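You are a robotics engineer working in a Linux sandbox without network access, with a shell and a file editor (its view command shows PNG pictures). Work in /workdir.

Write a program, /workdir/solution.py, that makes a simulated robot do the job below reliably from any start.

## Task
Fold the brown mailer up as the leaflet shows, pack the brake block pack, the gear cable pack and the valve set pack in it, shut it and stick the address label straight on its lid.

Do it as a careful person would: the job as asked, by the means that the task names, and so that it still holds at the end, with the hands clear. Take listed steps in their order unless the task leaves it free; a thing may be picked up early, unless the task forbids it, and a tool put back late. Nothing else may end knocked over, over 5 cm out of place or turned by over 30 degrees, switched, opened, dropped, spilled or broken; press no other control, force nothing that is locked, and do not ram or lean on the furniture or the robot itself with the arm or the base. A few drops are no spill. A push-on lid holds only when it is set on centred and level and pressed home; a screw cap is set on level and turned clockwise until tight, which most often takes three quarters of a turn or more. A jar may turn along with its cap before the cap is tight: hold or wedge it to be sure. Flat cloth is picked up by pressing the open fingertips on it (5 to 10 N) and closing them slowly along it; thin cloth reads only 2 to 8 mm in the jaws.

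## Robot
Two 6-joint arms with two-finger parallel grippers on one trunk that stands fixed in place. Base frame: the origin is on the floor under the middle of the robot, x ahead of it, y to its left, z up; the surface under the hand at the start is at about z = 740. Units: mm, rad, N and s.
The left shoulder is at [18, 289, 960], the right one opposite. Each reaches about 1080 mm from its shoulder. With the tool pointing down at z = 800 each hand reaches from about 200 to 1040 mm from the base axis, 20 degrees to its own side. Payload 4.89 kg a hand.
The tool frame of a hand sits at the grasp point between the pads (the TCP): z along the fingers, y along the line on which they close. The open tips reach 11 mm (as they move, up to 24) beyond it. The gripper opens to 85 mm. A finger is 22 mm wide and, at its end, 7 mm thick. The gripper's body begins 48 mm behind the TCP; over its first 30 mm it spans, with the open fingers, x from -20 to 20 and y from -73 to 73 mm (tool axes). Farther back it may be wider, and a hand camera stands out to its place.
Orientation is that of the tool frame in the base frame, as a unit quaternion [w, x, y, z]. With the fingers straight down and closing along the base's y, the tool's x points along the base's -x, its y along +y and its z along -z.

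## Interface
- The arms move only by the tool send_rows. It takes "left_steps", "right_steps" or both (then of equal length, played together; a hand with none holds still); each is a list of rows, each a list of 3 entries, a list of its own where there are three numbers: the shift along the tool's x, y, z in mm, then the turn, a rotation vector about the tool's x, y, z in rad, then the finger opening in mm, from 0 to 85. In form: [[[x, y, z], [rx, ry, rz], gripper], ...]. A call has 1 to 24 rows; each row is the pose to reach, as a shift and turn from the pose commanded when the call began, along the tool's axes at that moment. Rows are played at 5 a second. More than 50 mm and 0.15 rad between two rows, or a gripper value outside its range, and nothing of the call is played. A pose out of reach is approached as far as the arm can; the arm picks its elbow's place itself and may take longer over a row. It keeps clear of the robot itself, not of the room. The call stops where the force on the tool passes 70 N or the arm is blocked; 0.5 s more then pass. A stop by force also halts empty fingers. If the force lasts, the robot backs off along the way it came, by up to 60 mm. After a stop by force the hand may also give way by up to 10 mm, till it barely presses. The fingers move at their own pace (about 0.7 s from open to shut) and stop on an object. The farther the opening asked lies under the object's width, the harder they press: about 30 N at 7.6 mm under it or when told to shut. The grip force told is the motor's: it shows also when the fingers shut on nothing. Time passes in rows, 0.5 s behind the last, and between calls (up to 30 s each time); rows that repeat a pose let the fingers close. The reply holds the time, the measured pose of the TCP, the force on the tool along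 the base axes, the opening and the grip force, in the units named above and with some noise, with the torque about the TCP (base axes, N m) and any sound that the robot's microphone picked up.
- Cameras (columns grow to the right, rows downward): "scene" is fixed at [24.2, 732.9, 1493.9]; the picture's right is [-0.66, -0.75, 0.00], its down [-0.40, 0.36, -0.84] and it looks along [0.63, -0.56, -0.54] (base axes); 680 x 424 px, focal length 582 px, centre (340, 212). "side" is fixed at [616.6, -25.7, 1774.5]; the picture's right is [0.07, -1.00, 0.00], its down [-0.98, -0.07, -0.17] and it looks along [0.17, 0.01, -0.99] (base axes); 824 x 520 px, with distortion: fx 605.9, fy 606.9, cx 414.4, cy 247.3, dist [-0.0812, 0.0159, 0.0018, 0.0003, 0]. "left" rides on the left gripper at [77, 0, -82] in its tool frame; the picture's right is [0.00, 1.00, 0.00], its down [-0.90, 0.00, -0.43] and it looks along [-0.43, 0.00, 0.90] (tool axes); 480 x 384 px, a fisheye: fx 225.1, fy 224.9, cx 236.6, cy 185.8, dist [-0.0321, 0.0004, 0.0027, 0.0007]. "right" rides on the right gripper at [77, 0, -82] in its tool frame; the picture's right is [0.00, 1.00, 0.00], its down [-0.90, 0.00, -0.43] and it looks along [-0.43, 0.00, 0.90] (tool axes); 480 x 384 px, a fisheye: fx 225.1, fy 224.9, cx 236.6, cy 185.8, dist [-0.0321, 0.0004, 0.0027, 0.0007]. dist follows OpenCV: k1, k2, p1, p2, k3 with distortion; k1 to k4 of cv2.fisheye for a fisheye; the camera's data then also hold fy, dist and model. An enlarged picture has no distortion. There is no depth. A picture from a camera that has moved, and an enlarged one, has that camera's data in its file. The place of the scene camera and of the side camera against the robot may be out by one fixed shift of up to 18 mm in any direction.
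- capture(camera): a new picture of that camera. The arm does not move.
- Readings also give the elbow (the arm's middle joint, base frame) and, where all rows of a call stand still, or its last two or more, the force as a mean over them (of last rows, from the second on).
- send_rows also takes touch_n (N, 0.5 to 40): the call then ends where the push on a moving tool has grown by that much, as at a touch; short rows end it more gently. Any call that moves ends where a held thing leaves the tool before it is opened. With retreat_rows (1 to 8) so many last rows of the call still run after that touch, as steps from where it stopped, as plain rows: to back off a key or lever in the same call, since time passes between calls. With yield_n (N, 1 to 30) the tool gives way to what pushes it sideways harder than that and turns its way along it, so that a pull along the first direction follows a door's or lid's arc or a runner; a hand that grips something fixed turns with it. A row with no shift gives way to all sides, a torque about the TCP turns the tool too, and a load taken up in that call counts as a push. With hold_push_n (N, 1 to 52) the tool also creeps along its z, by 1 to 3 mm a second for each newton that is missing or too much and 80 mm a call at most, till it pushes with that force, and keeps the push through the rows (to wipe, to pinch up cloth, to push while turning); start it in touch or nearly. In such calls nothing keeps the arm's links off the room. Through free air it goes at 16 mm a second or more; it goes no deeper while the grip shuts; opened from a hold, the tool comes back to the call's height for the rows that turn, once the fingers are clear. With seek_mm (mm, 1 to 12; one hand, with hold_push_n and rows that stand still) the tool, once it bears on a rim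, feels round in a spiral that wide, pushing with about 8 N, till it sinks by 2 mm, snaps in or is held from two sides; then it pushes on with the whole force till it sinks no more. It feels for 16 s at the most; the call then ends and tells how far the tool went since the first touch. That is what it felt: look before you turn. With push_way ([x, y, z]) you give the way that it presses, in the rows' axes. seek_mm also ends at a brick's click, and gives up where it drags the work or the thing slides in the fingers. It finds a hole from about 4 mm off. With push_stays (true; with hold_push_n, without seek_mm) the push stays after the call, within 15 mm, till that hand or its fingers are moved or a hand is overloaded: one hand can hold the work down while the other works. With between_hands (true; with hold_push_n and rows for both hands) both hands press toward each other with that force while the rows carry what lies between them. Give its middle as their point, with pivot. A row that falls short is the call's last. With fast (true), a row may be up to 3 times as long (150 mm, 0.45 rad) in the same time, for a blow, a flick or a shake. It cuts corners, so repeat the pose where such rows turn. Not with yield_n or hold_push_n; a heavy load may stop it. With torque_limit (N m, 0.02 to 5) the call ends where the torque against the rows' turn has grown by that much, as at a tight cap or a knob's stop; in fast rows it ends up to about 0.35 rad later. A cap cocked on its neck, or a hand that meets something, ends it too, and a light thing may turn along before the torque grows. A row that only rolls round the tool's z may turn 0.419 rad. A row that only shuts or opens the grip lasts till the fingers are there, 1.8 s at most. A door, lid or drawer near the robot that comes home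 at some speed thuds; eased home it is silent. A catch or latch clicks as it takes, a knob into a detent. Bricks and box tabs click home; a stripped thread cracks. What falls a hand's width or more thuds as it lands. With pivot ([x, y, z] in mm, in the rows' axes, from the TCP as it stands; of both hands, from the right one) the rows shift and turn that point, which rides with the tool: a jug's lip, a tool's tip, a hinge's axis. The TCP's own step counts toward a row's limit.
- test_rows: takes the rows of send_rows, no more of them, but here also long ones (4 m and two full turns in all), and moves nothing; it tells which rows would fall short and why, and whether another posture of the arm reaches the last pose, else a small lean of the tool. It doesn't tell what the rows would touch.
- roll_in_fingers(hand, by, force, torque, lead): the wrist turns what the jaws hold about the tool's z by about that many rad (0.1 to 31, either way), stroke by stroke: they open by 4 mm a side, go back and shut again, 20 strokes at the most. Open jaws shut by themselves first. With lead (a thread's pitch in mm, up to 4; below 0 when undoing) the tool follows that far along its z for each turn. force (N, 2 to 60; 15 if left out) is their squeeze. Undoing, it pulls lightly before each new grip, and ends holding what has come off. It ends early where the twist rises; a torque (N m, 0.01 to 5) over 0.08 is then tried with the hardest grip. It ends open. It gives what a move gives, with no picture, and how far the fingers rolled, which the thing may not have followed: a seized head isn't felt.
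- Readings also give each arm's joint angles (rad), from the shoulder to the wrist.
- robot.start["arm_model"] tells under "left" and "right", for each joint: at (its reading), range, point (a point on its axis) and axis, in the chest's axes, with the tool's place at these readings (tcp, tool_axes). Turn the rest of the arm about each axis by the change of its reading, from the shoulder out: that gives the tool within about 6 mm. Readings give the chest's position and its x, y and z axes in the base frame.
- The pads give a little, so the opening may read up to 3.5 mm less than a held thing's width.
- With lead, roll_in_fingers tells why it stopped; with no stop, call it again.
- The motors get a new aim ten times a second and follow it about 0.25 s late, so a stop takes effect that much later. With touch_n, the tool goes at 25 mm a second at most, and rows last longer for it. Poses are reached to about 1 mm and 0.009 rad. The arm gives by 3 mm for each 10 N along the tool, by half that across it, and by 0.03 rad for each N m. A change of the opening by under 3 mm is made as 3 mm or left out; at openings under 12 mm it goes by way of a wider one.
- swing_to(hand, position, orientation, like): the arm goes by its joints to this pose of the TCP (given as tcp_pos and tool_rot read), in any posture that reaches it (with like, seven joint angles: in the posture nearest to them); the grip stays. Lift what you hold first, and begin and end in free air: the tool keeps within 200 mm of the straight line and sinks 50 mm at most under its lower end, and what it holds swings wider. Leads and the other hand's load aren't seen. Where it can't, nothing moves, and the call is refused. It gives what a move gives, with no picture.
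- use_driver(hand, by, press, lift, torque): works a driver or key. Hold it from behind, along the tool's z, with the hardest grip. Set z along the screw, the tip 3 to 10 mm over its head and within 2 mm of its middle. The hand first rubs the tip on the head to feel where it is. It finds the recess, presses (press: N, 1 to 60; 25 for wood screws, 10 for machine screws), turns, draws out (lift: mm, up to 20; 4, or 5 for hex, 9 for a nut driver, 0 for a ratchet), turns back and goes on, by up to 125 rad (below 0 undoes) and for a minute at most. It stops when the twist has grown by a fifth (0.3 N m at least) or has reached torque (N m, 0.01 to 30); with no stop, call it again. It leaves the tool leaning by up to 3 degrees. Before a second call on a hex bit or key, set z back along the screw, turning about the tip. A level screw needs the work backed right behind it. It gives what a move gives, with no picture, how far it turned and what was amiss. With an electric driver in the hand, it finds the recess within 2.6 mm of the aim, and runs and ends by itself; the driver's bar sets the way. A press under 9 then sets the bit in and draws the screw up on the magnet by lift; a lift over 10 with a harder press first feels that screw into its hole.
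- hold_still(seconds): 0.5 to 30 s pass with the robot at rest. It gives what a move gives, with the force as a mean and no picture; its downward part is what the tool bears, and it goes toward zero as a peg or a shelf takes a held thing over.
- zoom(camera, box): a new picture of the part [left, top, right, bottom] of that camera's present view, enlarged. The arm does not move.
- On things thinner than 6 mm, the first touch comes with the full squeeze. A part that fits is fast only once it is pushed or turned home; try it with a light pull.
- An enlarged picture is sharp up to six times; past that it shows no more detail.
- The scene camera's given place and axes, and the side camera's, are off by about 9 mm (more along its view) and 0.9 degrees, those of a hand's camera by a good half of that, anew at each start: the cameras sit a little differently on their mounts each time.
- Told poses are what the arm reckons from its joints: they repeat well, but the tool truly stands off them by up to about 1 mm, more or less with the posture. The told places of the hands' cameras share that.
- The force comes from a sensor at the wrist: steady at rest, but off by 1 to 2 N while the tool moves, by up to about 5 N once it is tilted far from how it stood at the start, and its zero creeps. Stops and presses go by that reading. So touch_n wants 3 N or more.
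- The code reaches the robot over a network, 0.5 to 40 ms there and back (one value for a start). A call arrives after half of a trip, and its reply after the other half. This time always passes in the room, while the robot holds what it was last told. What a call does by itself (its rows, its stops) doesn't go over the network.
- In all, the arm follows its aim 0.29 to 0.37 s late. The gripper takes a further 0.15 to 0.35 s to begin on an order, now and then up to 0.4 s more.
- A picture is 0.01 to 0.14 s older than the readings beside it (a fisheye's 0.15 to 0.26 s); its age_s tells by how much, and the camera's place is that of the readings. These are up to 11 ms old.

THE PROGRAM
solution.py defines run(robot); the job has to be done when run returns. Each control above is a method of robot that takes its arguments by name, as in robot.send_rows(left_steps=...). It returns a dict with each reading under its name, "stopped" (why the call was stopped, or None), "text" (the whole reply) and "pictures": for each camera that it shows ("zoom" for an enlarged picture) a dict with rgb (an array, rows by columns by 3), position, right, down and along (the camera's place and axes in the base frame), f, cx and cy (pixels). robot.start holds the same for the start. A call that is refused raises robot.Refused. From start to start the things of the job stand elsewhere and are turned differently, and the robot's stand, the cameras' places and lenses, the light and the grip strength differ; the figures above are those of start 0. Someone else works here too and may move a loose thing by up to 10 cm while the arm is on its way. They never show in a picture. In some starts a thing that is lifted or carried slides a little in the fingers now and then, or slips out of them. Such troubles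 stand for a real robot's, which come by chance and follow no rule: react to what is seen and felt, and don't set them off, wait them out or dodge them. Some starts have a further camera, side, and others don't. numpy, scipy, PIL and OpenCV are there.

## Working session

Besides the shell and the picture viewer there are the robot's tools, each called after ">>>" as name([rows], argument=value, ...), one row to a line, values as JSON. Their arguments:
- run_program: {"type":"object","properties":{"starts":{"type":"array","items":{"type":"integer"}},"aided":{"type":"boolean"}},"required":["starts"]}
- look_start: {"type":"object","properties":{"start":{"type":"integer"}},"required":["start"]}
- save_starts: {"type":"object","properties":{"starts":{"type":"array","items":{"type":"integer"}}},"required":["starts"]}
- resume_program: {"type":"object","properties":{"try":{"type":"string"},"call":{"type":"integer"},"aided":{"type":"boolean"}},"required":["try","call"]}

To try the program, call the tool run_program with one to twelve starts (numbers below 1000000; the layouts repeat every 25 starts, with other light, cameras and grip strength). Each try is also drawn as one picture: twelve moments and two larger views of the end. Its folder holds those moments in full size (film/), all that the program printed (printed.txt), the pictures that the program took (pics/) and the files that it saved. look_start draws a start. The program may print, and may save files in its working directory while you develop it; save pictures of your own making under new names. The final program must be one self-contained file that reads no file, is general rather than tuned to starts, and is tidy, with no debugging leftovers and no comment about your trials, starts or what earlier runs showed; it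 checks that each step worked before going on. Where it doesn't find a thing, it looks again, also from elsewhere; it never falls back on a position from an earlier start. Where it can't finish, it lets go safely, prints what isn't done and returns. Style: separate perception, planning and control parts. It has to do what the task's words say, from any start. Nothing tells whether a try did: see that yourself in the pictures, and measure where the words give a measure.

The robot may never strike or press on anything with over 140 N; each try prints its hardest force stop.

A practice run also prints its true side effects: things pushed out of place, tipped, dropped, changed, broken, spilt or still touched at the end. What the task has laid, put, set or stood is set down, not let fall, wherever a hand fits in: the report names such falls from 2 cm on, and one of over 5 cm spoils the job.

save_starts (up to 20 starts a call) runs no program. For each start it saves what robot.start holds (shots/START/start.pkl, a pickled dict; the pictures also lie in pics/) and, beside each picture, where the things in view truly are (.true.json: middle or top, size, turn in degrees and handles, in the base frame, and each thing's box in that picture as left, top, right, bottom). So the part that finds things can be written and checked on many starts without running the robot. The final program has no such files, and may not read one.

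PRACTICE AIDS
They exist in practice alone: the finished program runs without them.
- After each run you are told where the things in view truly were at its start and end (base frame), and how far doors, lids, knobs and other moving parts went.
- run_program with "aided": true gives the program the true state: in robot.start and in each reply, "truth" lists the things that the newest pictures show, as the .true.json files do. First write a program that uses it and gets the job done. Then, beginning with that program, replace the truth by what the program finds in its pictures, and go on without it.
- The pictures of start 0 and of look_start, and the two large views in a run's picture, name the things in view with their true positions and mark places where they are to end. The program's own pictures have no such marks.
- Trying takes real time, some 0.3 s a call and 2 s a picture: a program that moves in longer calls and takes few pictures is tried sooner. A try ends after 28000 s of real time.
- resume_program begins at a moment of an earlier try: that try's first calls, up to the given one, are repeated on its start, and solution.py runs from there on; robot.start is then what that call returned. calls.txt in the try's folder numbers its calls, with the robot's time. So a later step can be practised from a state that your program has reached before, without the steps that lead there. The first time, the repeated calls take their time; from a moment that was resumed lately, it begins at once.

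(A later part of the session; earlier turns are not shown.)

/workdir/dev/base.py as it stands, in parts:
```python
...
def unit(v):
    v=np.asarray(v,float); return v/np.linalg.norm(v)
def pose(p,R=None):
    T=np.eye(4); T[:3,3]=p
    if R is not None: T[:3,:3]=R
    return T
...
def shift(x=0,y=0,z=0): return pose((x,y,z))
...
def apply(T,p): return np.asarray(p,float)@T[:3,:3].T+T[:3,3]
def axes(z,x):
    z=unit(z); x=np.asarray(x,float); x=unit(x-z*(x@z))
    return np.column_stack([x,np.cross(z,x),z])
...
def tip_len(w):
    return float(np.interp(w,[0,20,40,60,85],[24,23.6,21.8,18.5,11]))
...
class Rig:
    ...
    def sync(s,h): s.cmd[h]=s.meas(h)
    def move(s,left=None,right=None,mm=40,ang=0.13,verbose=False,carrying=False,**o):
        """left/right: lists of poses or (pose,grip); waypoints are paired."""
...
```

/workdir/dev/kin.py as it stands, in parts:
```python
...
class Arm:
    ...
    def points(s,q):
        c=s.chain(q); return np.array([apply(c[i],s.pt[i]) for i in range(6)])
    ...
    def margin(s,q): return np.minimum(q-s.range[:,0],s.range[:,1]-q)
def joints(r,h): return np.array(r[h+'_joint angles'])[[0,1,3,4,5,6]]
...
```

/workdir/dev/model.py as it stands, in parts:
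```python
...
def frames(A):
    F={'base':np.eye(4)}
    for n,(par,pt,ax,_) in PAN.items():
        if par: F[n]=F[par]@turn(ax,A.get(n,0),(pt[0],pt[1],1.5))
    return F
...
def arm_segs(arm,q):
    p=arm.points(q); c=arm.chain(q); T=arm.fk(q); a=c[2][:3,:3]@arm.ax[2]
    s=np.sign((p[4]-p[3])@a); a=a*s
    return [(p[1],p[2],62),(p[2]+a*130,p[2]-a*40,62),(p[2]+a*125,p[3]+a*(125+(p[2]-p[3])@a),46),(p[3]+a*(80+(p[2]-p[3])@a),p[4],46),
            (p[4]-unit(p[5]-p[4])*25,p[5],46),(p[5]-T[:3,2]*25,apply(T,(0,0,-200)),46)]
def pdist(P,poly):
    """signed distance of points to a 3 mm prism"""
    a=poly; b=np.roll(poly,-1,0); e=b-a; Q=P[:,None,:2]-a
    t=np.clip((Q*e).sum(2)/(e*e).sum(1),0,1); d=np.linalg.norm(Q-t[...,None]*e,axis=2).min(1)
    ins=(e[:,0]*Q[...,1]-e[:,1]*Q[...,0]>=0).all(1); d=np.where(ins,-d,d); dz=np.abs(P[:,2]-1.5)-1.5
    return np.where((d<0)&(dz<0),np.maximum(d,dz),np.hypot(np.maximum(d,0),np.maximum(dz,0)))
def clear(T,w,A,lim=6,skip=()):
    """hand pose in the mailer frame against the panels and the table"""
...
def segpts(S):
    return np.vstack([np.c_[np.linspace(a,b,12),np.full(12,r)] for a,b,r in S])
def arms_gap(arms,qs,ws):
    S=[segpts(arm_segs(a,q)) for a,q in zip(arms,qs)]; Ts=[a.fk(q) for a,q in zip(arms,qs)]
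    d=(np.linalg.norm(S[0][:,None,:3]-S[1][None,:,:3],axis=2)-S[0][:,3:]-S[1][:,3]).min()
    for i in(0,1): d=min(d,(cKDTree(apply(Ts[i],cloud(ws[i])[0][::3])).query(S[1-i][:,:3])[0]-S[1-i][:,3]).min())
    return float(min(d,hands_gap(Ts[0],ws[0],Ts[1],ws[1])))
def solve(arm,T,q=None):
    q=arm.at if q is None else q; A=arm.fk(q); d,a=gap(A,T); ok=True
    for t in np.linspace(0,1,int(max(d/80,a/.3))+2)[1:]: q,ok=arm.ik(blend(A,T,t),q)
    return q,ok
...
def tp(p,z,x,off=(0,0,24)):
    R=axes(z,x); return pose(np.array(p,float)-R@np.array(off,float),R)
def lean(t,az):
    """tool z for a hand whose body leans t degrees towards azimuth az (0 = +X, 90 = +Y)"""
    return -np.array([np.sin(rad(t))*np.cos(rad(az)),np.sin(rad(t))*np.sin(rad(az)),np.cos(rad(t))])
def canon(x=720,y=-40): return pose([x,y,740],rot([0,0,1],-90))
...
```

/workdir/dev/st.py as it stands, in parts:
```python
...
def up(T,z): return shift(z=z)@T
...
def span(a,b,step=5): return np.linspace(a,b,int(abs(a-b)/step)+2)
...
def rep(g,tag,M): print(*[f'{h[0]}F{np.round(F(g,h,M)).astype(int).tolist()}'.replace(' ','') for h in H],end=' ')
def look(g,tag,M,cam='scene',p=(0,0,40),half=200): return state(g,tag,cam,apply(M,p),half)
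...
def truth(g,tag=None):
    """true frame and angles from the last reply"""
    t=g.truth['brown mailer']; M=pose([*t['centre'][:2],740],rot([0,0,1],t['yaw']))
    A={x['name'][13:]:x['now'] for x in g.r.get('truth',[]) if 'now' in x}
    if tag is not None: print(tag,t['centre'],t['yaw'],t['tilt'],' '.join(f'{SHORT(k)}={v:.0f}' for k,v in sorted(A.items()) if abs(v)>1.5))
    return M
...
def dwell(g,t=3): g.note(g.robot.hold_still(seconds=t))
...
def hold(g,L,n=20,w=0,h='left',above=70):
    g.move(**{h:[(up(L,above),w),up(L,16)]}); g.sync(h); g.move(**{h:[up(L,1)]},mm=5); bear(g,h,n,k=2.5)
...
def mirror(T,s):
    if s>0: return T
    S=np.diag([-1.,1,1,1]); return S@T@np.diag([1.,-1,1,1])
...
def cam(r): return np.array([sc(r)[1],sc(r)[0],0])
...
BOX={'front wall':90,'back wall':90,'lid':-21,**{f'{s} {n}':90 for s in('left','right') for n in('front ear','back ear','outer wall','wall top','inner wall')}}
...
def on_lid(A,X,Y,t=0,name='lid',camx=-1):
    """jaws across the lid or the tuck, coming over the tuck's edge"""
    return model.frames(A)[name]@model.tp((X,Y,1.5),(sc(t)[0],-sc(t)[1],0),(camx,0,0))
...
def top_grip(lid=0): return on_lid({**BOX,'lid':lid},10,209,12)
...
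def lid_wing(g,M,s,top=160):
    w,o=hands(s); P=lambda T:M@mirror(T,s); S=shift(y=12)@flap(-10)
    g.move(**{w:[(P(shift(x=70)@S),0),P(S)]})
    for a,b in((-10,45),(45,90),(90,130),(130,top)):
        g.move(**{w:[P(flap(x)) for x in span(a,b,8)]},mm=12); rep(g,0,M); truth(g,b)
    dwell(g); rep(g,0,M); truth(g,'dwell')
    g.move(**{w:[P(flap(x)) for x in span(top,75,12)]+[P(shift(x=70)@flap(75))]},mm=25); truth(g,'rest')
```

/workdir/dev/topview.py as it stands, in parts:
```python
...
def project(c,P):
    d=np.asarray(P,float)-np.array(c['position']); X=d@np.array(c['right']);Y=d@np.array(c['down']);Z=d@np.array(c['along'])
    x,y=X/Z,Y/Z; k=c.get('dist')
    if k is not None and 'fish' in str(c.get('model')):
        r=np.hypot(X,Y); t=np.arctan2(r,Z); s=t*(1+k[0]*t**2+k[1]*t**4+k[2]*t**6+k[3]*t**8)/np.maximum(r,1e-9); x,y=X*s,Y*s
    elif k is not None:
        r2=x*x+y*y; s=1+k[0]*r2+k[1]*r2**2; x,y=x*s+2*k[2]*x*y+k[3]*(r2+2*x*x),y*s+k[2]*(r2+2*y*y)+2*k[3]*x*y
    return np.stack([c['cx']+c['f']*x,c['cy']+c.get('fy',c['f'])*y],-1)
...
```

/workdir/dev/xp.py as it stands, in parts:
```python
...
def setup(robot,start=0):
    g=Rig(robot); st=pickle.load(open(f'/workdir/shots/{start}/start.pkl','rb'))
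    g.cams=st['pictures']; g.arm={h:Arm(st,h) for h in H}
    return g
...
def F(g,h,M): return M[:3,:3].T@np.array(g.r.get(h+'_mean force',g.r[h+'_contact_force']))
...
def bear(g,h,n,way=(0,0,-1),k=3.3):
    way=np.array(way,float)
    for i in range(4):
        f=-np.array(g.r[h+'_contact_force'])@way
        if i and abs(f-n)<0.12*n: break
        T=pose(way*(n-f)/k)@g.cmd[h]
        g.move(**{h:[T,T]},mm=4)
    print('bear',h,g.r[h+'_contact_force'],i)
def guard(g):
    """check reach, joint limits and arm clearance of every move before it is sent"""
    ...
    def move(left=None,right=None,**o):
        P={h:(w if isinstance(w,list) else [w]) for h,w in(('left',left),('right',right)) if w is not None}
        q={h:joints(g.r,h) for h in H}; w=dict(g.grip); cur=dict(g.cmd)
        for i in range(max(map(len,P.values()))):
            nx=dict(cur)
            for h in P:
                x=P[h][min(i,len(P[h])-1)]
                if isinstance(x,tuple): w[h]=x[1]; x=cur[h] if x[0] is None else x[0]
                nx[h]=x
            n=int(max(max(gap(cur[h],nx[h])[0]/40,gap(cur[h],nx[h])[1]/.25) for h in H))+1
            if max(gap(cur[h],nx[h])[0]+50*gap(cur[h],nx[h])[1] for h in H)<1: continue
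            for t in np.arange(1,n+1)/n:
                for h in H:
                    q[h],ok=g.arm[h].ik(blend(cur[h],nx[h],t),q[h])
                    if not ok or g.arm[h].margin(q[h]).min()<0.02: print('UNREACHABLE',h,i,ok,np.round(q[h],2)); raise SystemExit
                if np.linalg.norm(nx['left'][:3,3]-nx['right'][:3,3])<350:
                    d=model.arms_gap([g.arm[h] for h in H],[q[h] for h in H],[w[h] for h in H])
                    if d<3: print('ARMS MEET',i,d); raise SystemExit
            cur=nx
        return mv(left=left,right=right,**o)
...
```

>>> resume_program(try="042_start0", call=146, aided=true)

```text
start 0: the program ran to its end; ended at 498 s after 48 calls; force stops 0; side effects: none; picture: runs/044_start0/film.png
truly, at the start (base frame, mm): brown mailer middle [746.0, -34.0, 741.0], turned -92.0 degrees; brake block pack middle [907.0, -231.0, 749.0], turned -174.0 degrees; brown mailer inside top [750.0, -35.0, 743.0], turned -92.0 degrees; gear cable pack middle [697.0, -347.0, 748.0], turned 96.0 degrees; valve set pack middle [807.0, -354.0, 748.0], turned -116.0 degrees; address label middle [879.0, 333.0, 800.0], turned -57.0 degrees; brown mailer left front ear middle [668.0, 82.0, 741.0], turned to -0.0 degrees (shut 90.0, open 0.0); brown mailer front wall middle [663.0, -32.0, 741.0], turned to 0.0 degrees (shut 90.0, open 0.0); brown mailer left outer wall middle [750.0, 89.0, 741.0], turned to -0.0 degrees (shut 90.0, open 0.0); brown mailer left wall top middle [751.0, 121.0, 741.0], turned to 0.0 degrees (shut 90.0, open 0.0); brown mailer left inner wall middle [752.0, 154.0, 741.0], turned to 0.0 degrees (shut 90.0, open 0.0); brown mailer left back ear middle [832.0, 77.0, 741.0], turned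 to 0.0 degrees (shut 90.0, open 0.0); brown mailer right front ear middle [660.0, -145.0, 741.0], turned to -0.0 degrees (shut 90.0, open 0.0); brown mailer back wall middle [830.0, -37.0, 741.0], turned to -0.0 degrees (shut 90.0, open 0.0); brown mailer right outer wall middle [742.0, -157.0, 741.0], turned to -0.0 degrees (shut 90.0, open 0.0); brown mailer right inner wall middle [740.0, -222.0, 741.0], turned to 0.0 degrees (shut 90.0, open 0.0)
truly, at the end (base frame, mm): brown mailer middle [706.0, 15.0, 741.0], turned -70.0 degrees; brake block pack middle [714.0, 31.0, 752.0], turned -160.0 degrees; brown mailer inside top [709.0, 16.0, 743.0], turned -70.0 degrees; gear cable pack middle [700.0, 76.0, 751.0], turned -160.0 degrees; valve set pack middle [736.0, -4.0, 751.0], turned -160.0 degrees; address label middle [879.0, 333.0, 800.0], turned -57.0 degrees; brown mailer left lid wing middle [704.0, 124.0, 850.0], turned to -0.5 degrees (shut 90.0, open 0.0); brown mailer left wall top middle [675.0, 100.0, 801.0], turned to 86.8 degrees (shut 90.0, open 0.0); brown mailer right wall top middle [736.0, -70.0, 801.0], turned to 84.6 degrees (shut 90.0, open 0.0); brown mailer right lid wing middle [747.0, -57.0, 842.0], turned to 90.5 degrees (shut 90.0, open 0.0); brown mailer right front ear middle [708.0, -80.0, 770.0], turned to 89.5 degrees (shut 90.0, open 0.0); brown mailer left outer wall middle [674.0, 103.0, 771.0], turned to 89.6 degrees (shut 90.0, open 0.0); brown mailer left inner wall middle [676.0, 97.0, 772.0], turned to 93.0 degrees (shut 90.0, open 0.0); brown mailer left front ear middle [646.0, 90.0, 770.0], turned to 89.5 degrees (shut 90.0, open 0.0); brown mailer right outer wall middle [737.0, -73.0, 771.0], turned to 89.5 degrees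 (shut 90.0, open 0.0); brown mailer right inner wall middle [735.0, -66.0, 772.0], turned to 94.6 degrees (shut 90.0, open 0.0)
truly, parts that move: brown mailer left front ear turns from 90 (shut) to 0 (open) degrees: -0 at the start, -0 to 89.5 on the way, 89.5 at the end; brown mailer front wall turns from 90 (shut) to 0 (open) degrees: 0 at the start, 0 to 89.4 on the way, 89.4 at the end; brown mailer left outer wall turns from 90 (shut) to 0 (open) degrees: -0 at the start, -0 to 89.6 on the way, 89.6 at the end; brown mailer left wall top turns from 90 (shut) to 0 (open) degrees: 0 at the start, 0 to 86.8 on the way, 86.8 at the end; brown mailer left inner wall turns from 90 (shut) to 0 (open) degrees: 0 at the start, 0 to 94.6 on the way, 93 at the end; brown mailer left back ear turns from 90 (shut) to 0 (open) degrees: 0 at the start, 0 to 0 on the way, 0 at the end; brown mailer right front ear turns from 90 (shut) to 0 (open) degrees: -0 at the start, -0 to 89.5 on the way, 89.5 at the end; brown mailer back wall turns from 90 (shut) to 0 (open) degrees: -0 at the start, -0 to 91.3 on the way, 90.2 at the end
look [([664.0, -14.0, 741.0], -90.0, 0)] {'right wall top': 85.6, 'lid': -20.8, 'tuck flap': -1.1, 'right inner wall': 93.7, 'right outer wall': 89.5, 'right front ear': 89.5, 'right back ear': 89.5, 'left wall top': 84.7}
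 [664.0, -14.0, 741.0] -90.0 0 bw=89 fw=89 liw=95 low=90 lwt=85 lid=-21 rwt=86
gear cable pack [-44.   7.  11.] -180.0
 [664.0, -14.0, 741.0] -90.0 0 bw=89 fw=89 lid=-21 rbe=90 riw=94 row=90 rwt=86
valve set pack [50.  4. 11.] -179.0
 [664.0, -14.0, 741.0] -90.0 0 bw=89 fw=89 lwt=85 lid=-21 riw=94 row=90 rwt=86
brake block pack [ 6.  5. 12.] 180.0
look [([664.0, -14.0, 741.0], -90.0, 0)] {'left wall top': 84.7, 'right wall top': 85.6, 'left outer wall': 89.5, 'left front ear': 89.5, 'right outer wall': 89.5, 'right front ear': 89.5, 'left inner wall': 94.6, 'right inner wall': 93.7}
gear cable pack [-44.   7.  11.] -180.0
valve set pack [50.  4. 11.] -179.0
brake block pack [ 6.  5. 12.] 180.0
look [([664.0, -14.0, 741.0], -90.0, 0)] {'left wall top': 84.7, 'right wall top': 85.6, 'left outer wall': 89.5, 'right outer wall': 89.5, 'left inner wall': 94.6, 'right inner wall': 93.7, 'right back ear': 89.5, 'lid': -20.8}
lF[0,0,-1] rF[0,0,1] pinched [663.0, -13.0, 741.0] -90.0 0 bw=91 fw=89 lid=-2 rbe=90 riw=95 row=90 rwt=86
lF[-1,1,2] rF[1,1,1] 25 [663.0, -13.0, 741.0] -90.0 0 bw=91 fw=89 lid=22 rbe=90 riw=95 row=90 rwt=86
lF[0,-1,0] rF[1,2,0] 0 [664.0, -13.0, 742.0] -90.0 0 bw=90 fw=89 rbe=90 riw=95 row=90 rwt=86
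free [664.0, -13.0, 742.0] -90.0 0 bw=90 lwt=85 rbe=90 riw=95 row=90 rwt=85
lF[-1,-2,0] rF[1,4,2] 45 [663.0, -12.0, 741.0] -91.0 0 bw=90 lwt=85 rbe=90 riw=95 rlw=40 row=90 rwt=85
lF[-2,-2,0] rF[2,2,1] 90 [663.0, -12.0, 742.0] -91.0 0 bw=90 lwt=85 rbe=90 riw=95 rlw=84 row=90 rwt=85
lF[-2,0,0] rF[2,0,1] 130 [663.0, -12.0, 741.0] -90.0 0 bw=90 fw=89 rbe=90 riw=95 rlw=126 row=90 rwt=85
lF[-2,0,0] rF[2,0,1] 160 [664.0, -13.0, 742.0] -90.0 0 bw=90 fw=89 rbe=90 riw=95 rlw=156 row=90 rwt=85
lF[-2,1,-1] rF[2,0,1] dwell [664.0, -13.0, 742.0] -90.0 0 bw=90 fw=89 rbe=90 riw=95 rlw=157 row=90 rwt=85
rest [664.0, -14.0, 742.0] -90.0 0 bw=90 lwt=85 rbe=90 riw=95 rlw=91 row=90 rwt=85
let go [664.0, -14.0, 741.0] -90.0 0 bw=90 lwt=85 rbe=90 riw=95 rlw=91 row=90 rwt=85
look [([706.0, 15.0, 741.0], -70.0, 0)] {'left wall top': 86.8, 'right wall top': 84.6, 'right lid wing': 90.5, 'right front ear': 89.5, 'left outer wall': 89.6, 'left inner wall': 93.0, 'left front ear': 89.5, 'right outer wall': 89.5, 'right inner wall': 94.6}
```

```bash
cd /workdir/dev; cat >> st.py <<'E'
def shut(lid,tuck): return {**BOX,'lid':lid,'tuck flap':tuck,'left lid wing':90,'right lid wing':90}
RIM_HOLD=model.tp((-95,-5,62),lean(23,180),(-1,0,0),(-3,0,tip_len(60)))
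def tuck_grip(lid,tuck,t=-8): return on_lid(shut(lid,tuck),0,242,t,'tuck flap',1)
def corner(lid,tuck,t,d=31,X=0):
    """open jaws astride the corner of lid and tuck: pose and opening"""
    A=shut(lid,tuck); F=model.frames(A); R=axes(lean(t,-90),(1,0,0)); y=R[:,1]*np.sign(R[1,1])
    p=apply(F['tuck flap'],(X,217.5+d,0)); n=F['lid'][:3,2]; q=apply(F['lid'],(X,217.5,0))
    w=float(np.clip((q-p)@n/(y@n),0,85))
    return pose(p+y*w/2-R[:,2]*tip_len(w),R),w
E
cat > t1.py <<'E'
from st import *
def brief(M,steps,skip=('pad/','finger/')):
    q=[None,None]
    for tag,L,wl,R,wr,A in steps:
        o=[]
        for k,(T,w) in enumerate(((L,wl),(R,wr))):
            q[k],ok=model.solve(model.ARMS[k],M@T,q[k]); m=model.ARMS[k].margin(q[k])
            c=sorted((v,n) for n,v in model.clear(T,w,A,8).items())
            o.append('LR'[k]+('' if ok else ' NOIK')+' m%.2f(j%d) w%.2f '%(m.min(),m.argmin()+1,q[k][4])+' '.join(f'{n}:{v}' for v,n in c[:3]))
        print(tag,' | '.join(o),'gap %.0f'%model.arms_gap(model.ARMS,q,(wl,wr)))
if __name__=='__main__':
  for x in(650,762):
    M=model.canon(x,-20)
    brief(M,[(s,RIM_HOLD,60,tuck_grip(*s),3,shut(*s)) for s in((0,0),(0,60),(-12,117),(55,50))])
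  brief(M,[((s,round(corner(*s)[1])),RIM_HOLD,60,*corner(*s),shut(*s[:2])) for s in((25,66,-5),(28,85,0),(35,105,5),(45,116,15),(62,116,25),(70,112,25))])
E
python3 t1.py
```

```text
(0, 0) L m1.11(j3) w1.18 pad/left wall top:0.8 pad/left outer wall:1.6 pad/left inner wall:4.2 | R m1.20(j3) w1.44 pad/tuck flap:0.5 finger/tuck flap:6.5 knuckle/tuck flap:7.0 gap 86
(0, 60) L m1.11(j3) w1.18 pad/left wall top:0.8 pad/left outer wall:1.6 pad/left inner wall:4.2 | R m0.94(j3) w1.86 pad/tuck flap:0.5 finger/tuck flap:6.5 knuckle/tuck flap:7.0 gap 76
(-12, 117) L m1.11(j3) w1.18 pad/left wall top:0.8 pad/left outer wall:1.6 pad/left inner wall:4.2 | R m0.14(j4) w1.91 pad/tuck flap:0.5 finger/tuck flap:6.5 knuckle/tuck flap:7.0 gap 60
(55, 50) L m1.11(j3) w1.18 pad/left wall top:0.8 pad/left outer wall:1.6 pad/left lid wing:3.9 | R m-0.09(j4) w2.03 pad/tuck flap:0.5 finger/tuck flap:6.5 knuckle/tuck flap:7.0 gap 87
(0, 0) L m1.16(j2) w1.17 pad/left wall top:0.8 pad/left outer wall:1.6 pad/left inner wall:4.2 | R m0.70(j3) w1.44 pad/tuck flap:0.5 finger/tuck flap:6.5 knuckle/tuck flap:7.0 gap 86
(0, 60) L m1.16(j2) w1.17 pad/left wall top:0.8 pad/left outer wall:1.6 pad/left inner wall:4.2 | R m1.17(j2) w1.78 pad/tuck flap:0.5 finger/tuck flap:6.5 knuckle/tuck flap:7.0 gap 76
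(-12, 117) L m1.16(j2) w1.17 pad/left wall top:0.8 pad/left outer wall:1.6 pad/left inner wall:4.2 | R m0.37(j4) w1.83 pad/tuck flap:0.5 finger/tuck flap:6.5 knuckle/tuck flap:7.0 gap 60
(55, 50) L m1.16(j2) w1.17 pad/left wall top:0.8 pad/left outer wall:1.6 pad/left lid wing:3.9 | R m0.12(j4) w1.91 pad/tuck flap:0.5 finger/tuck flap:6.5 knuckle/tuck flap:7.0 gap 87
((25, 66, -5), 34) L m1.16(j2) w1.17 pad/left wall top:0.8 pad/left outer wall:1.6 pad/left lid wing:3.9 | R m0.83(j3) w1.54 pad/tuck flap:0.0 pad/lid:0.1 finger/tuck flap:7.1 gap 68
((28, 85, 0), 37) L m1.16(j2) w1.17 pad/left wall top:0.8 pad/left outer wall:1.6 pad/left lid wing:3.9 | R m0.97(j3) w1.57 pad/lid:-0.3 pad/tuck flap:-0.1 gap 61
((35, 105, 5), 37) L m1.16(j2) w1.17 pad/left wall top:0.8 pad/left outer wall:1.6 pad/left lid wing:3.9 | R m1.11(j3) w1.60 pad/lid:-0.4 pad/tuck flap:-0.3 gap 53
((45, 116, 15), 35) L m1.16(j2) w1.17 pad/left wall top:0.8 pad/left outer wall:1.6 pad/left lid wing:3.9 | R m1.22(j2) w1.67 pad/lid:-0.3 pad/tuck flap:-0.3 gap 48
((62, 116, 25), 38) L m1.16(j2) w1.17 pad/left wall top:0.8 pad/left outer wall:1.6 pad/left lid wing:3.9 | R m1.22(j2) w1.74 pad/lid:0.2 pad/tuck flap:0.2 gap 47
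((70, 112, 25), 44) L m1.16(j2) w1.17 pad/left wall top:0.8 pad/left outer wall:1.6 pad/left lid wing:3.9 | R m1.20(j2) w1.74 pad/lid:0.2 pad/tuck flap:0.2 pad/front wall:1.9 gap 46
```

```bash
cd /workdir/dev; cat > t2.py <<'E'
from st import *
for x,y in((662,-20),(720,-20),(762,-20)):
  for s in((-20,115),(45,50),(55,50)):
    o=[]
    for t in(10,0,-15,-30,-45):
        q,ok=model.solve(model.ARMS[1],model.canon(x,y)@tuck_grip(*s,t)); m=model.ARMS[1].margin(q); o.append('%d:%.2f(j%d)'%(t,m.min() if ok else -9,m.argmin()+1))
    print(x,s,*o)
print(model.ARMS[1].range)
E
python3 t2.py
```

```text
662 (-20, 115) 10:0.48(j4) 0:0.40(j4) -15:0.32(j4) -30:0.29(j4) -45:0.33(j4)
662 (45, 50) 10:0.27(j4) 0:0.19(j4) -15:0.09(j4) -30:0.04(j4) -45:0.06(j4)
662 (55, 50) 10:0.02(j4) 0:-0.03(j4) -15:-0.10(j4) -30:-0.14(j4) -45:-0.12(j4)
720 (-20, 115) 10:0.58(j4) 0:0.51(j4) -15:0.43(j4) -30:0.41(j4) -45:0.45(j4)
720 (45, 50) 10:0.36(j4) 0:0.29(j4) -15:0.20(j4) -30:0.16(j4) -45:0.18(j4)
720 (55, 50) 10:0.13(j4) 0:0.08(j4) -15:0.01(j4) -30:-0.02(j4) -45:0.01(j4)
762 (-20, 115) 10:0.64(j2) 0:0.59(j4) -15:0.52(j4) -30:0.50(j4) -45:0.55(j4)
762 (45, 50) 10:0.44(j4) 0:0.36(j4) -15:0.28(j4) -30:0.24(j4) -45:0.28(j4)
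762 (55, 50) 10:0.21(j4) 0:0.16(j4) -15:0.09(j4) -30:0.07(j4) -45:0.11(j4)
[[-3.   3. ]
 [-1.7  2. ]
 [ 0.   2.9]
 [-1.2  4.8]
 [-3.   3. ]
 [-3.1  3.1]]
```

```bash
cd /workdir; tail -6 runs/044_start0/calls.txt | tr '\n' ';'; sed -i 's/def tuck_grip(lid,tuck,t=-8)/def tuck_grip(lid,tuck,t=0)/' dev/st.py; cat >> dev/st.py <<'E'
def tuck(g,M):
    hold(g,M@RIM_HOLD,16,60,above=40); rep(g,0,M); truth(g,'rim')
    g.move(right=[(None,14)]); g.sync('right'); g.move(right=[M@tuck_grip(0,0)],mm=15); g.move(right=[(None,0)])
    g.move(right=[M@tuck_grip(np.interp(a,[30,115],[0,-20]),a) for a in span(0,118,6)]); dwell(g); rep(g,0,M); truth(g,'twisted')
    g.move(right=[M@tuck_grip(*s) for s in np.linspace((-20,118),(10,62),10)]); rep(g,0,M); truth(g,'back')
    for a,b in(((10,62),(30,55)),((30,55),(48,48))):
        g.move(right=[M@tuck_grip(*s) for s in np.linspace(a,b,6)]); rep(g,0,M); truth(g,b)
    dwell(g); g.move(right=[M@tuck_grip(*s) for s in np.linspace((48,48),(22,64),8)]); rep(g,0,M); truth(g,'eased')
    g.move(right=[(None,40)]); g.sync('right'); T=g.cmd['right']; g.move(right=[T@shift(z=-50)]); truth(g,'let go')
    g.move(right=[up(T@shift(z=-50),60),(up(M@corner(22,64,-5)[0],40),36)])
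def close(g,M):
    K=((22,64,-5),(28,85,0),(35,105,5),(45,117,15),(62,117,25),(70,113,25))
    for a,b in zip(K,K[1:]):
        g.move(right=[(M@corner(*s)[0],corner(*s)[1]) for s in np.linspace(a,b,5)],mm=8); rep(g,0,M); truth(g,b)
E
cat > solution.py <<'E'
import sys,os,time
sys.path.insert(0,'/workdir/dev')
from st import *
def run(robot):
    g=guard(setup(robot)); M,_=look(g,'look',model.canon(664,-14),'side',p=(0,60,150),half=50)
    M=model.canon(664,-14)
    L=g.cmd['left']; g.move(left=[pose(-200*M[:3,0])@L,(M@mirror(model.tp((220,-30,130),lean(30,0),cam(-80)),-1),0)])
    C=M@mirror(top_grip(),-1)
    g.move(right=[(up(pose(200*M[:3,0])@C,80),50),up(C,80),C]); g.move(right=[(None,0)]); truth(g,'pinched')
    lid_wing(g,M,-1)
    look(g,'look',M,'scene',p=(0,50,150),half=50)
    tuck(g,M); close(g,M)
    look(g,'look',M,'side',half=100)
    look(g,'look',M,'scene',half=100)
E
```

```text
189 485.5 s hold_still;190 490.9 s send_rows;191 492.4 s send_rows;192 493.6 s send_rows;193 497.8 s send_rows;194 497.8 s zoom;
```

>>> resume_program(try="044_start0", call=192, aided=true)

```text
start 0: the program ran to its end; ended at 540 s after 20 calls; force stops 0; side effects: order box flap is still touched; order box left roll is still touched; picture: runs/045_start0/film.png
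truly, at the start (base frame, mm): brown mailer middle [746.0, -34.0, 741.0], turned -92.0 degrees; brake block pack middle [907.0, -231.0, 749.0], turned -174.0 degrees; brown mailer inside top [750.0, -35.0, 743.0], turned -92.0 degrees; gear cable pack middle [697.0, -347.0, 748.0], turned 96.0 degrees; valve set pack middle [807.0, -354.0, 748.0], turned -116.0 degrees; address label middle [879.0, 333.0, 800.0], turned -57.0 degrees; brown mailer left front ear middle [668.0, 82.0, 741.0], turned to -0.0 degrees (shut 90.0, open 0.0); brown mailer front wall middle [663.0, -32.0, 741.0], turned to 0.0 degrees (shut 90.0, open 0.0); brown mailer left outer wall middle [750.0, 89.0, 741.0], turned to -0.0 degrees (shut 90.0, open 0.0); brown mailer left wall top middle [751.0, 121.0, 741.0], turned to 0.0 degrees (shut 90.0, open 0.0); brown mailer left inner wall middle [752.0, 154.0, 741.0], turned to 0.0 degrees (shut 90.0, open 0.0); brown mailer left back ear middle [832.0, 77.0, 741.0], turned to 0.0 degrees (shut 90.0, open 0.0); brown mailer right front ear middle [660.0, -145.0, 741.0], turned to -0.0 degrees (shut 90.0, open 0.0); brown mailer back wall middle [830.0, -37.0, 741.0], turned to -0.0 degrees (shut 90.0, open 0.0); brown mailer right outer wall middle [742.0, -157.0, 741.0], turned to -0.0 degrees (shut 90.0, open 0.0); brown mailer right inner wall middle [740.0, -222.0, 741.0], turned to 0.0 degrees (shut 90.0, open 0.0)
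truly, at the end (base frame, mm): brown mailer middle [669.0, -14.0, 742.0], turned -89.0 degrees; brake block pack middle [674.0, -21.0, 752.0], turned -179.0 degrees; brown mailer inside top [673.0, -14.0, 743.0], turned -89.0 degrees; gear cable pack middle [676.0, 29.0, 751.0], turned 180.0 degrees; valve set pack middle [673.0, -65.0, 752.0], turned -178.0 degrees; address label middle [879.0, 333.0, 800.0], turned -57.0 degrees; brown mailer left wall top middle [668.0, 76.0, 801.0], turned to 84.8 degrees (shut 90.0, open 0.0); brown mailer tuck flap middle [725.0, -13.0, 900.0], turned to 108.6 degrees (shut 90.0, open 0.0); brown mailer left outer wall middle [668.0, 80.0, 771.0], turned to 89.7 degrees (shut 90.0, open 0.0); brown mailer left inner wall middle [668.0, 72.0, 772.0], turned to 94.5 degrees (shut 90.0, open 0.0); brown mailer lid middle [739.0, -13.0, 852.0], turned to -11.2 degrees (shut 90.0, open 0.0); brown mailer left back ear middle [700.0, 77.0, 771.0], turned to 89.5 degrees (shut 90.0, open 0.0); brown mailer left lid wing middle [717.0, 69.0, 857.0], turned to 91.4 degrees (shut 90.0, open 0.0); brown mailer right lid wing middle [719.0, -95.0, 858.0], turned to 90.6 degrees (shut 90.0, open 0.0); brown mailer front wall middle [615.0, -15.0, 771.0], turned to 89.5 degrees (shut 90.0, open 0.0); brown mailer back wall middle [724.0, -13.0, 771.0], turned to 87.1 degrees (shut 90.0, open 0.0)
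truly, parts that move: brown mailer left front ear turns from 90 (shut) to 0 (open) degrees: -0 at the start, -0 to 89.5 on the way, 89.5 at the end; brown mailer front wall turns from 90 (shut) to 0 (open) degrees: 0 at the start, 0 to 89.5 on the way, 89.5 at the end; brown mailer left outer wall turns from 90 (shut) to 0 (open) degrees: -0 at the start, -0 to 89.7 on the way, 89.7 at the end; brown mailer left wall top turns from 90 (shut) to 0 (open) degrees: 0 at the start, 0 to 84.8 on the way, 84.8 at the end; brown mailer left inner wall turns from 90 (shut) to 0 (open) degrees: 0 at the start, 0 to 94.6 on the way, 94.5 at the end; brown mailer left back ear turns from 90 (shut) to 0 (open) degrees: 0 at the start, 0 to 89.5 on the way, 89.5 at the end; brown mailer right front ear turns from 90 (shut) to 0 (open) degrees: -0 at the start, -0 to -0 on the way, -0 at the end; brown mailer back wall turns from 90 (shut) to 0 (open) degrees: -0 at the start, -0 to 91.3 on the way, 87.1 at the end
look [([664.0, -13.0, 741.0], -90.0, 0)] {'right lid wing': 90.6, 'right wall top': 84.7, 'right outer wall': 89.5, 'right inner wall': 94.6, 'back wall': 90.3, 'front wall': 89.4, 'left wall top': 84.7}
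pinched [664.0, -13.0, 741.0] -90.0 0 bw=90 lbe=90 liw=95 lwt=85 riw=95 rlw=91 rwt=85
lF[-1,2,1] rF[1,-2,1] 45 [662.0, -14.0, 742.0] -89.0 0 bw=90 lbe=90 lfe=90 liw=95 llw=40 low=90 lwt=85 rlw=91
lF[-3,1,0] rF[2,-1,1] 90 [662.0, -14.0, 742.0] -89.0 0 bw=90 lbe=90 lfe=90 liw=95 llw=86 low=90 lwt=85 rlw=91
lF[-2,-1,1] rF[2,1,0] 130 [662.0, -14.0, 742.0] -90.0 0 bw=90 lbe=90 lfe=90 liw=95 llw=129 low=90 lwt=85 rlw=91
lF[-1,0,1] rF[1,1,1] 160 [663.0, -13.0, 742.0] -90.0 0 bw=90 lbe=90 lfe=90 liw=95 llw=158 low=90 lwt=85 rlw=91
lF[0,-1,1] rF[1,1,0] dwell [663.0, -13.0, 741.0] -90.0 0 bw=90 lbe=90 lfe=90 liw=95 llw=158 low=90 lwt=85 rlw=91
rest [663.0, -13.0, 742.0] -90.0 0 bw=90 lbe=90 lfe=90 liw=95 llw=92 low=90 lwt=85 rlw=91
look [([663.0, -13.0, 742.0], -90.0, 0)] {'left lid wing': 91.5, 'right lid wing': 90.6, 'left wall top': 84.7, 'left outer wall': 89.5, 'left back ear': 89.5, 'left inner wall': 94.6, 'back wall': 90.2, 'left front ear': 89.5}
bear left [-1.6, -0.8, 14.3] 2
lF[1,-2,14] rF[0,1,1] rim [663.0, -13.0, 742.0] -90.0 0 fw=90 lbe=90 lfe=90 liw=95 llw=92 low=90 lwt=85 rlw=91
   STOP: stopped in row 21 (right hand): the arm was blocked (forearm on someth
```

```bash
cd /workdir; ls runs/045_start0/film; cat > dev/t2.py <<'E'
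from st import *
M=model.canon(663,-13)
for s in((-15,95),(-18,110),(-20,118)):
    q,ok=model.solve(model.ARMS[1],M@tuck_grip(*s)); print(np.round(q,2).tolist()); print(model.ARMS[1].points(q).round().tolist())
q,ok=model.solve(model.ARMS[0],M@RIM_HOLD); print(model.ARMS[0].points(q).round().tolist())
E
cd dev; python3 t2.py; tail -3 ../runs/045_start0/calls.txt
```

```text
00_387s.png
01_409s.png
02_409s.png
03_432s.png
04_456s.png
05_456s.png
06_481s.png
07_481s.png
08_506s.png
09_534s.png
10_534s.png
11_540s.png
[0.56, 0.97, 1.69, 4.02, 2.12, -1.46]
[[60.0, -420.0, 960.0], [-13.0, -303.0, 960.0], [353.0, -228.0, 1201.0], [508.0, -132.0, 854.0], [441.0, -24.0, 854.0], [556.0, -13.0, 935.0]]
[0.56, 1.13, 1.55, 4.29, 2.13, -1.59]
[[60.0, -420.0, 960.0], [-13.0, -303.0, 960.0], [382.0, -211.0, 1141.0], [530.0, -119.0, 790.0], [462.0, -11.0, 790.0], [559.0, -13.0, 893.0]]
[0.55, 1.21, 1.46, 4.41, 2.12, -1.66]
[[60.0, -420.0, 960.0], [-12.0, -303.0, 960.0], [395.0, -205.0, 1109.0], [546.0, -113.0, 760.0], [479.0, -4.0, 760.0], [564.0, -13.0, 872.0]]
[[60.0, 420.0, 960.0], [38.0, 284.0, 960.0], [302.0, 373.0, 1307.0], [580.0, 328.0, 1034.0], [559.0, 203.0, 1034.0], [658.0, 148.0, 949.0]]
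210 533.5 s send_rows
211 535.0 s send_rows
212 540.5 s send_rows
```

View /workdir/runs/045_start0/film.png

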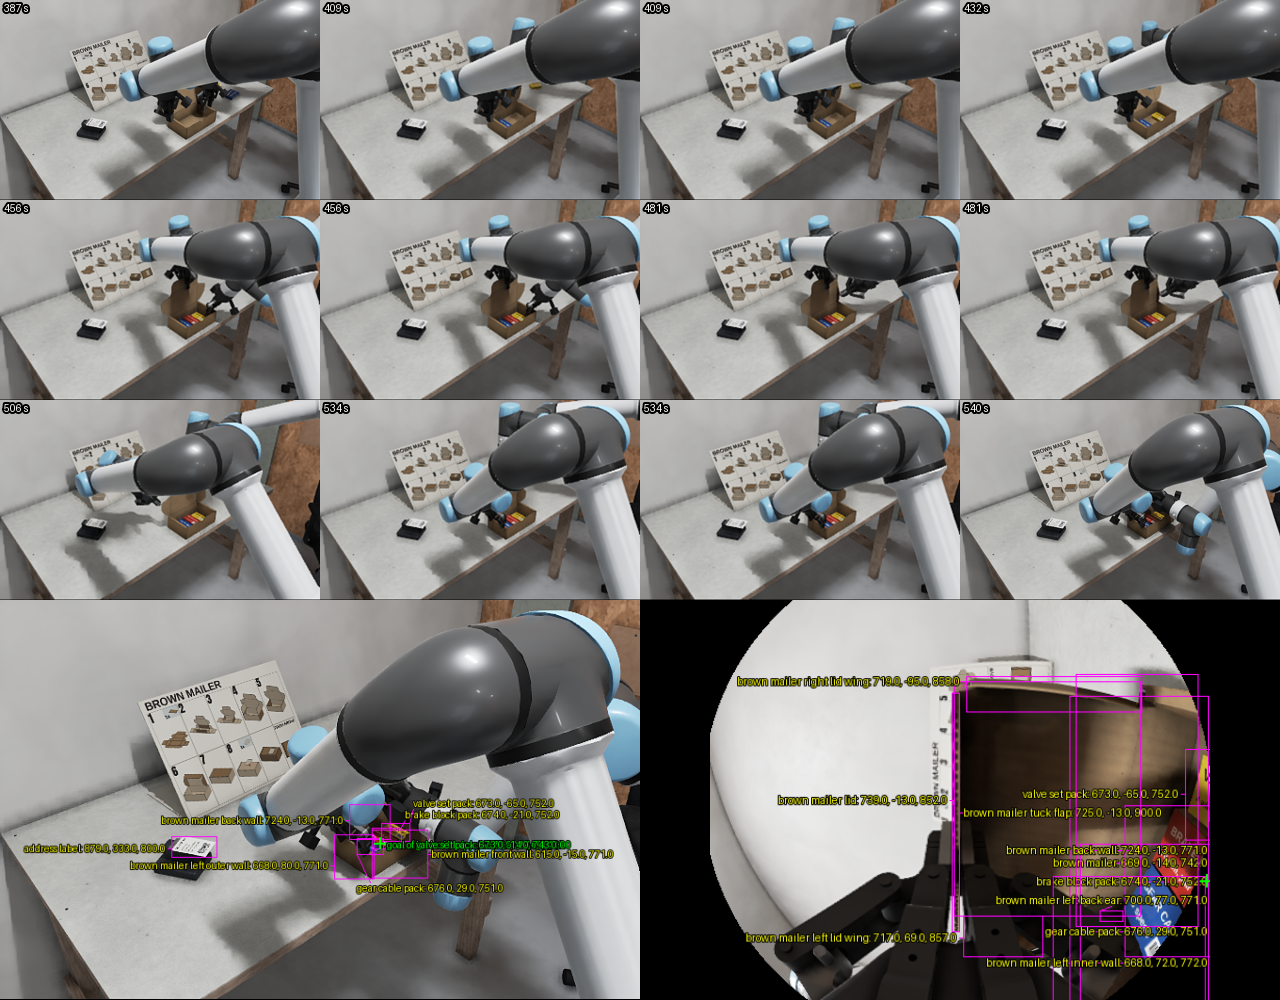

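```bash
cd /workdir/dev; cat > t2.py <<'E'
from st import *
from topview import project
import cv2
st=model._st; ims=[]
for cam_ in('side','scene'):
    c=st['pictures'][cam_]; im=c['rgb'][...,::-1].copy()
    for k,h in enumerate(H):
        q=joints(st,h)
        for a,b,r in model.arm_segs(model.ARMS[k],q):
            for p in np.linspace(a,b,5):
                d=(p-c['position'])@c['along']
                if d>150: cv2.circle(im,tuple(project(c,p).astype(int)),int(c['f']*r/d),(0,0,255),1)
        for p in model.ARMS[k].points(q):
            if (p-c['position'])@c['along']>100: cv2.circle(im,tuple(project(c,p).astype(int)),4,(0,255,0),-1)
    ims.append(cv2.resize(im,(824,520)))
cv2.imwrite('/workdir/pics/t.png',np.hstack(ims))
E
python3 t2.py
```

```text
(no output)
```

View /workdir/pics/t.png

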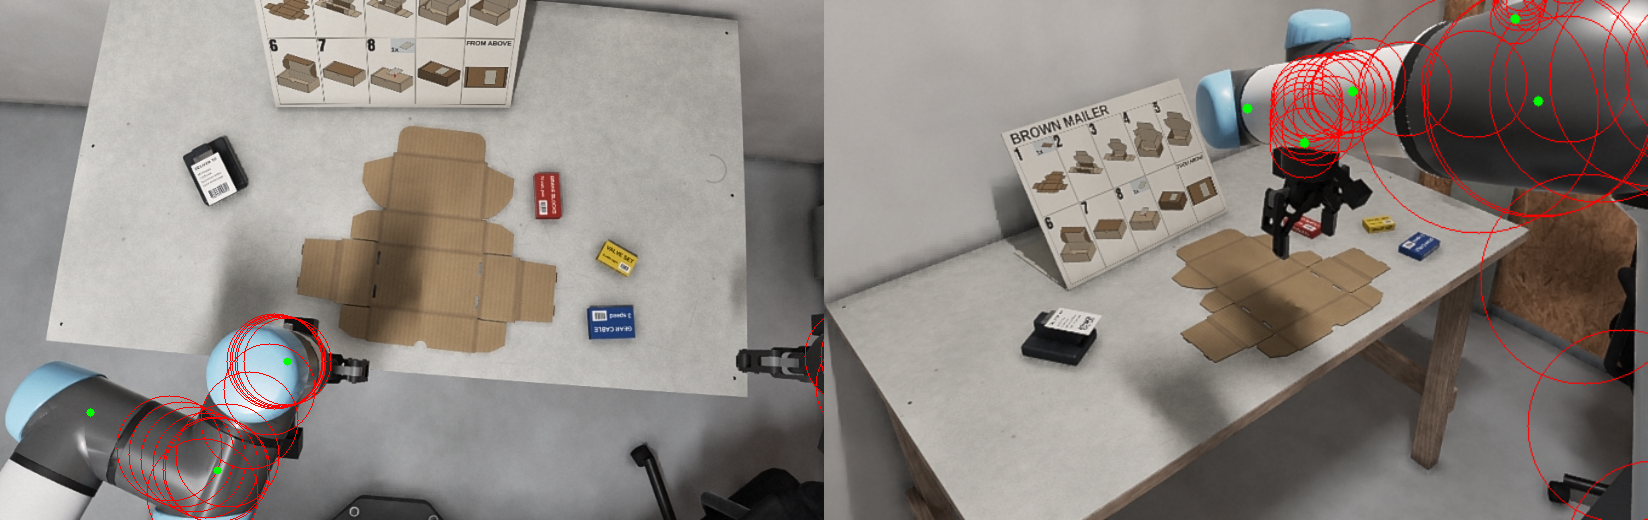

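```bash
cd /workdir/dev; python3 - <<'E'
s=open('model.py').read()
a=s.index("    return [(p[1],p[2],62)"); b=s.index("def pdist")
s=s[:a]+'''    u=unit(p[5]-p[4])
    return [(p[1],p[2]+a*130,60),(p[2]+a*150,p[2]-a*25,62),(p[2],p[3],46),(p[3]-a*35,p[4]+a*10,46),
            (p[4]-u*25,p[5]+u*10,46),(p[5]-T[:3,2]*25,apply(T,(0,0,-200)),46)]
def table_gap(arm,q,edge=580):
    S=segpts(arm_segs(arm,q)); return float((np.hypot(np.maximum(edge-S[:,0],0),np.maximum(S[:,2]-740,0))-S[:,3]).min())
'''+s[b:]
open('model.py','w').write(s)
s=open('xp.py').read()
s=s.replace("                if np.linalg.norm(nx['left']","                    if model.table_gap(g.arm[h],q[h])<8: print('ARM NEAR TABLE',h,i,model.table_gap(g.arm[h],q[h])); raise SystemExit\n                if np.linalg.norm(nx['left']")
open('xp.py','w').write(s)
E
cat > t2.py <<'E'
from st import *
for x in(662,720,762):
  o=[]
  for s in((-19,113),(0,80),(0,85),(-10,95),(45,35),(45,40),(35,45)):
    q,ok=model.solve(model.ARMS[1],model.canon(x,-20)@tuck_grip(*s)); o.append('%s:%.0f'%(s,model.table_gap(model.ARMS[1],q,590)))
  print(x,*o)
E
python3 t2.py
```

```text
662 (-19, 113):9 (0, 80):102 (0, 85):77 (-10, 95):66 (45, 35):129 (45, 40):112 (35, 45):126
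720 (-19, 113):-7 (0, 80):78 (0, 85):51 (-10, 95):45 (45, 35):89 (45, 40):68 (35, 45):88
762 (-19, 113):-7 (0, 80):71 (0, 85):45 (-10, 95):43 (45, 35):64 (45, 40):40 (35, 45):67
```

```bash
cd /workdir; python3 - <<'E'
s=open('dev/st.py').read()
s=s[:s.index("def tuck(g,M):")]
s=s.replace("def corner(lid,tuck,t,d=31,X=0):","def corner(lid,tuck,t,slack=0,d=31,X=0):").replace("(y@n),0,85))","(y@n)+slack,0,85))")
s+='''def tuck_on(g,M):
    hold(g,M@RIM_HOLD,22,60,above=40); rep(g,0,M); truth(g,'rim')
    g.move(right=[(None,14)]); g.sync('right'); g.move(right=[M@tuck_grip(0,0)],mm=15); g.move(right=[(None,0)])
def along(K,n=5): return [s for a,b in zip(K,K[1:]) for s in np.linspace(a,b,n)]
def tuck(g,M):
    g.move(right=[M@tuck_grip(*s) for s in along(((0,0),(-6,91)),16)]); dwell(g); rep(g,0,M); truth(g,'twisted')
    for a,b in(((-6,91),(25,52)),((25,52),(46,39))):
        g.move(right=[M@tuck_grip(*s) for s in np.linspace(a,b,7)]); rep(g,0,M); truth(g,b)
    dwell(g); g.move(right=[M@tuck_grip(*s) for s in np.linspace((46,39),(20,46),8)]); rep(g,0,M); truth(g,'eased')
    g.move(right=[(None,40)]); g.sync('right'); T=g.cmd['right']; g.move(right=[T@shift(z=-50)]); truth(g,'let go')
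    g.move(right=[up(T@shift(z=-50),60),(up(M@corner(*CLOSE[0])[0],40),36)])
CLOSE=((20,46,0,12),(40,55,0,10),(48,80,5,6),(50,117,18,0),(62,117,25,0),(70,113,25,0))
def close(g,M):
    for a,b in zip(CLOSE,CLOSE[1:]):
        g.move(right=[(M@corner(*s)[0],corner(*s)[1]) for s in np.linspace(a,b,7)],mm=8); rep(g,0,M); truth(g,b)
'''
open('dev/st.py','w').write(s)
E
cat > solution.py <<'E'
import sys,os,time
sys.path.insert(0,'/workdir/dev')
from st import *
def run(robot):
    g=guard(setup(robot)); M=model.canon(663,-13); g.grip.update(left=60,right=0)
    bear(g,'left',22,k=2.5)
    look(g,'look',M,'scene',p=(0,20,120),half=60)
    tuck(g,M); close(g,M)
    look(g,'look',M,'side',half=100)
    look(g,'look',M,'scene',half=100)
E
cd dev; python3 -c "
from t1 import *
brief(model.canon(663,-13),[((s,round(corner(*s)[1])),RIM_HOLD,60,*corner(*s),shut(*s[:2])) for s in CLOSE])" | cut -d'|' -f2
```

```text
 R m1.23(j3) w1.57 pad/tuck flap:-1.5 finger/tuck flap:1.5 gap 77
 R m1.35(j2) w1.57 pad/tuck flap:0.0 finger/tuck flap:7.0 pad/lid:7.7 gap 59
 R m1.35(j3) w1.61 pad/tuck flap:0.2 pad/lid:4.7 gap 48
 R m1.19(j3) w1.71 pad/lid:0.4 pad/tuck flap:0.4 gap 47
 R m1.09(j3) w1.77 pad/lid:0.3 pad/tuck flap:0.3 gap 47
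 R m1.08(j3) w1.77 pad/lid:0.3 pad/tuck flap:0.4 pad/front wall:2.2 gap 45
```

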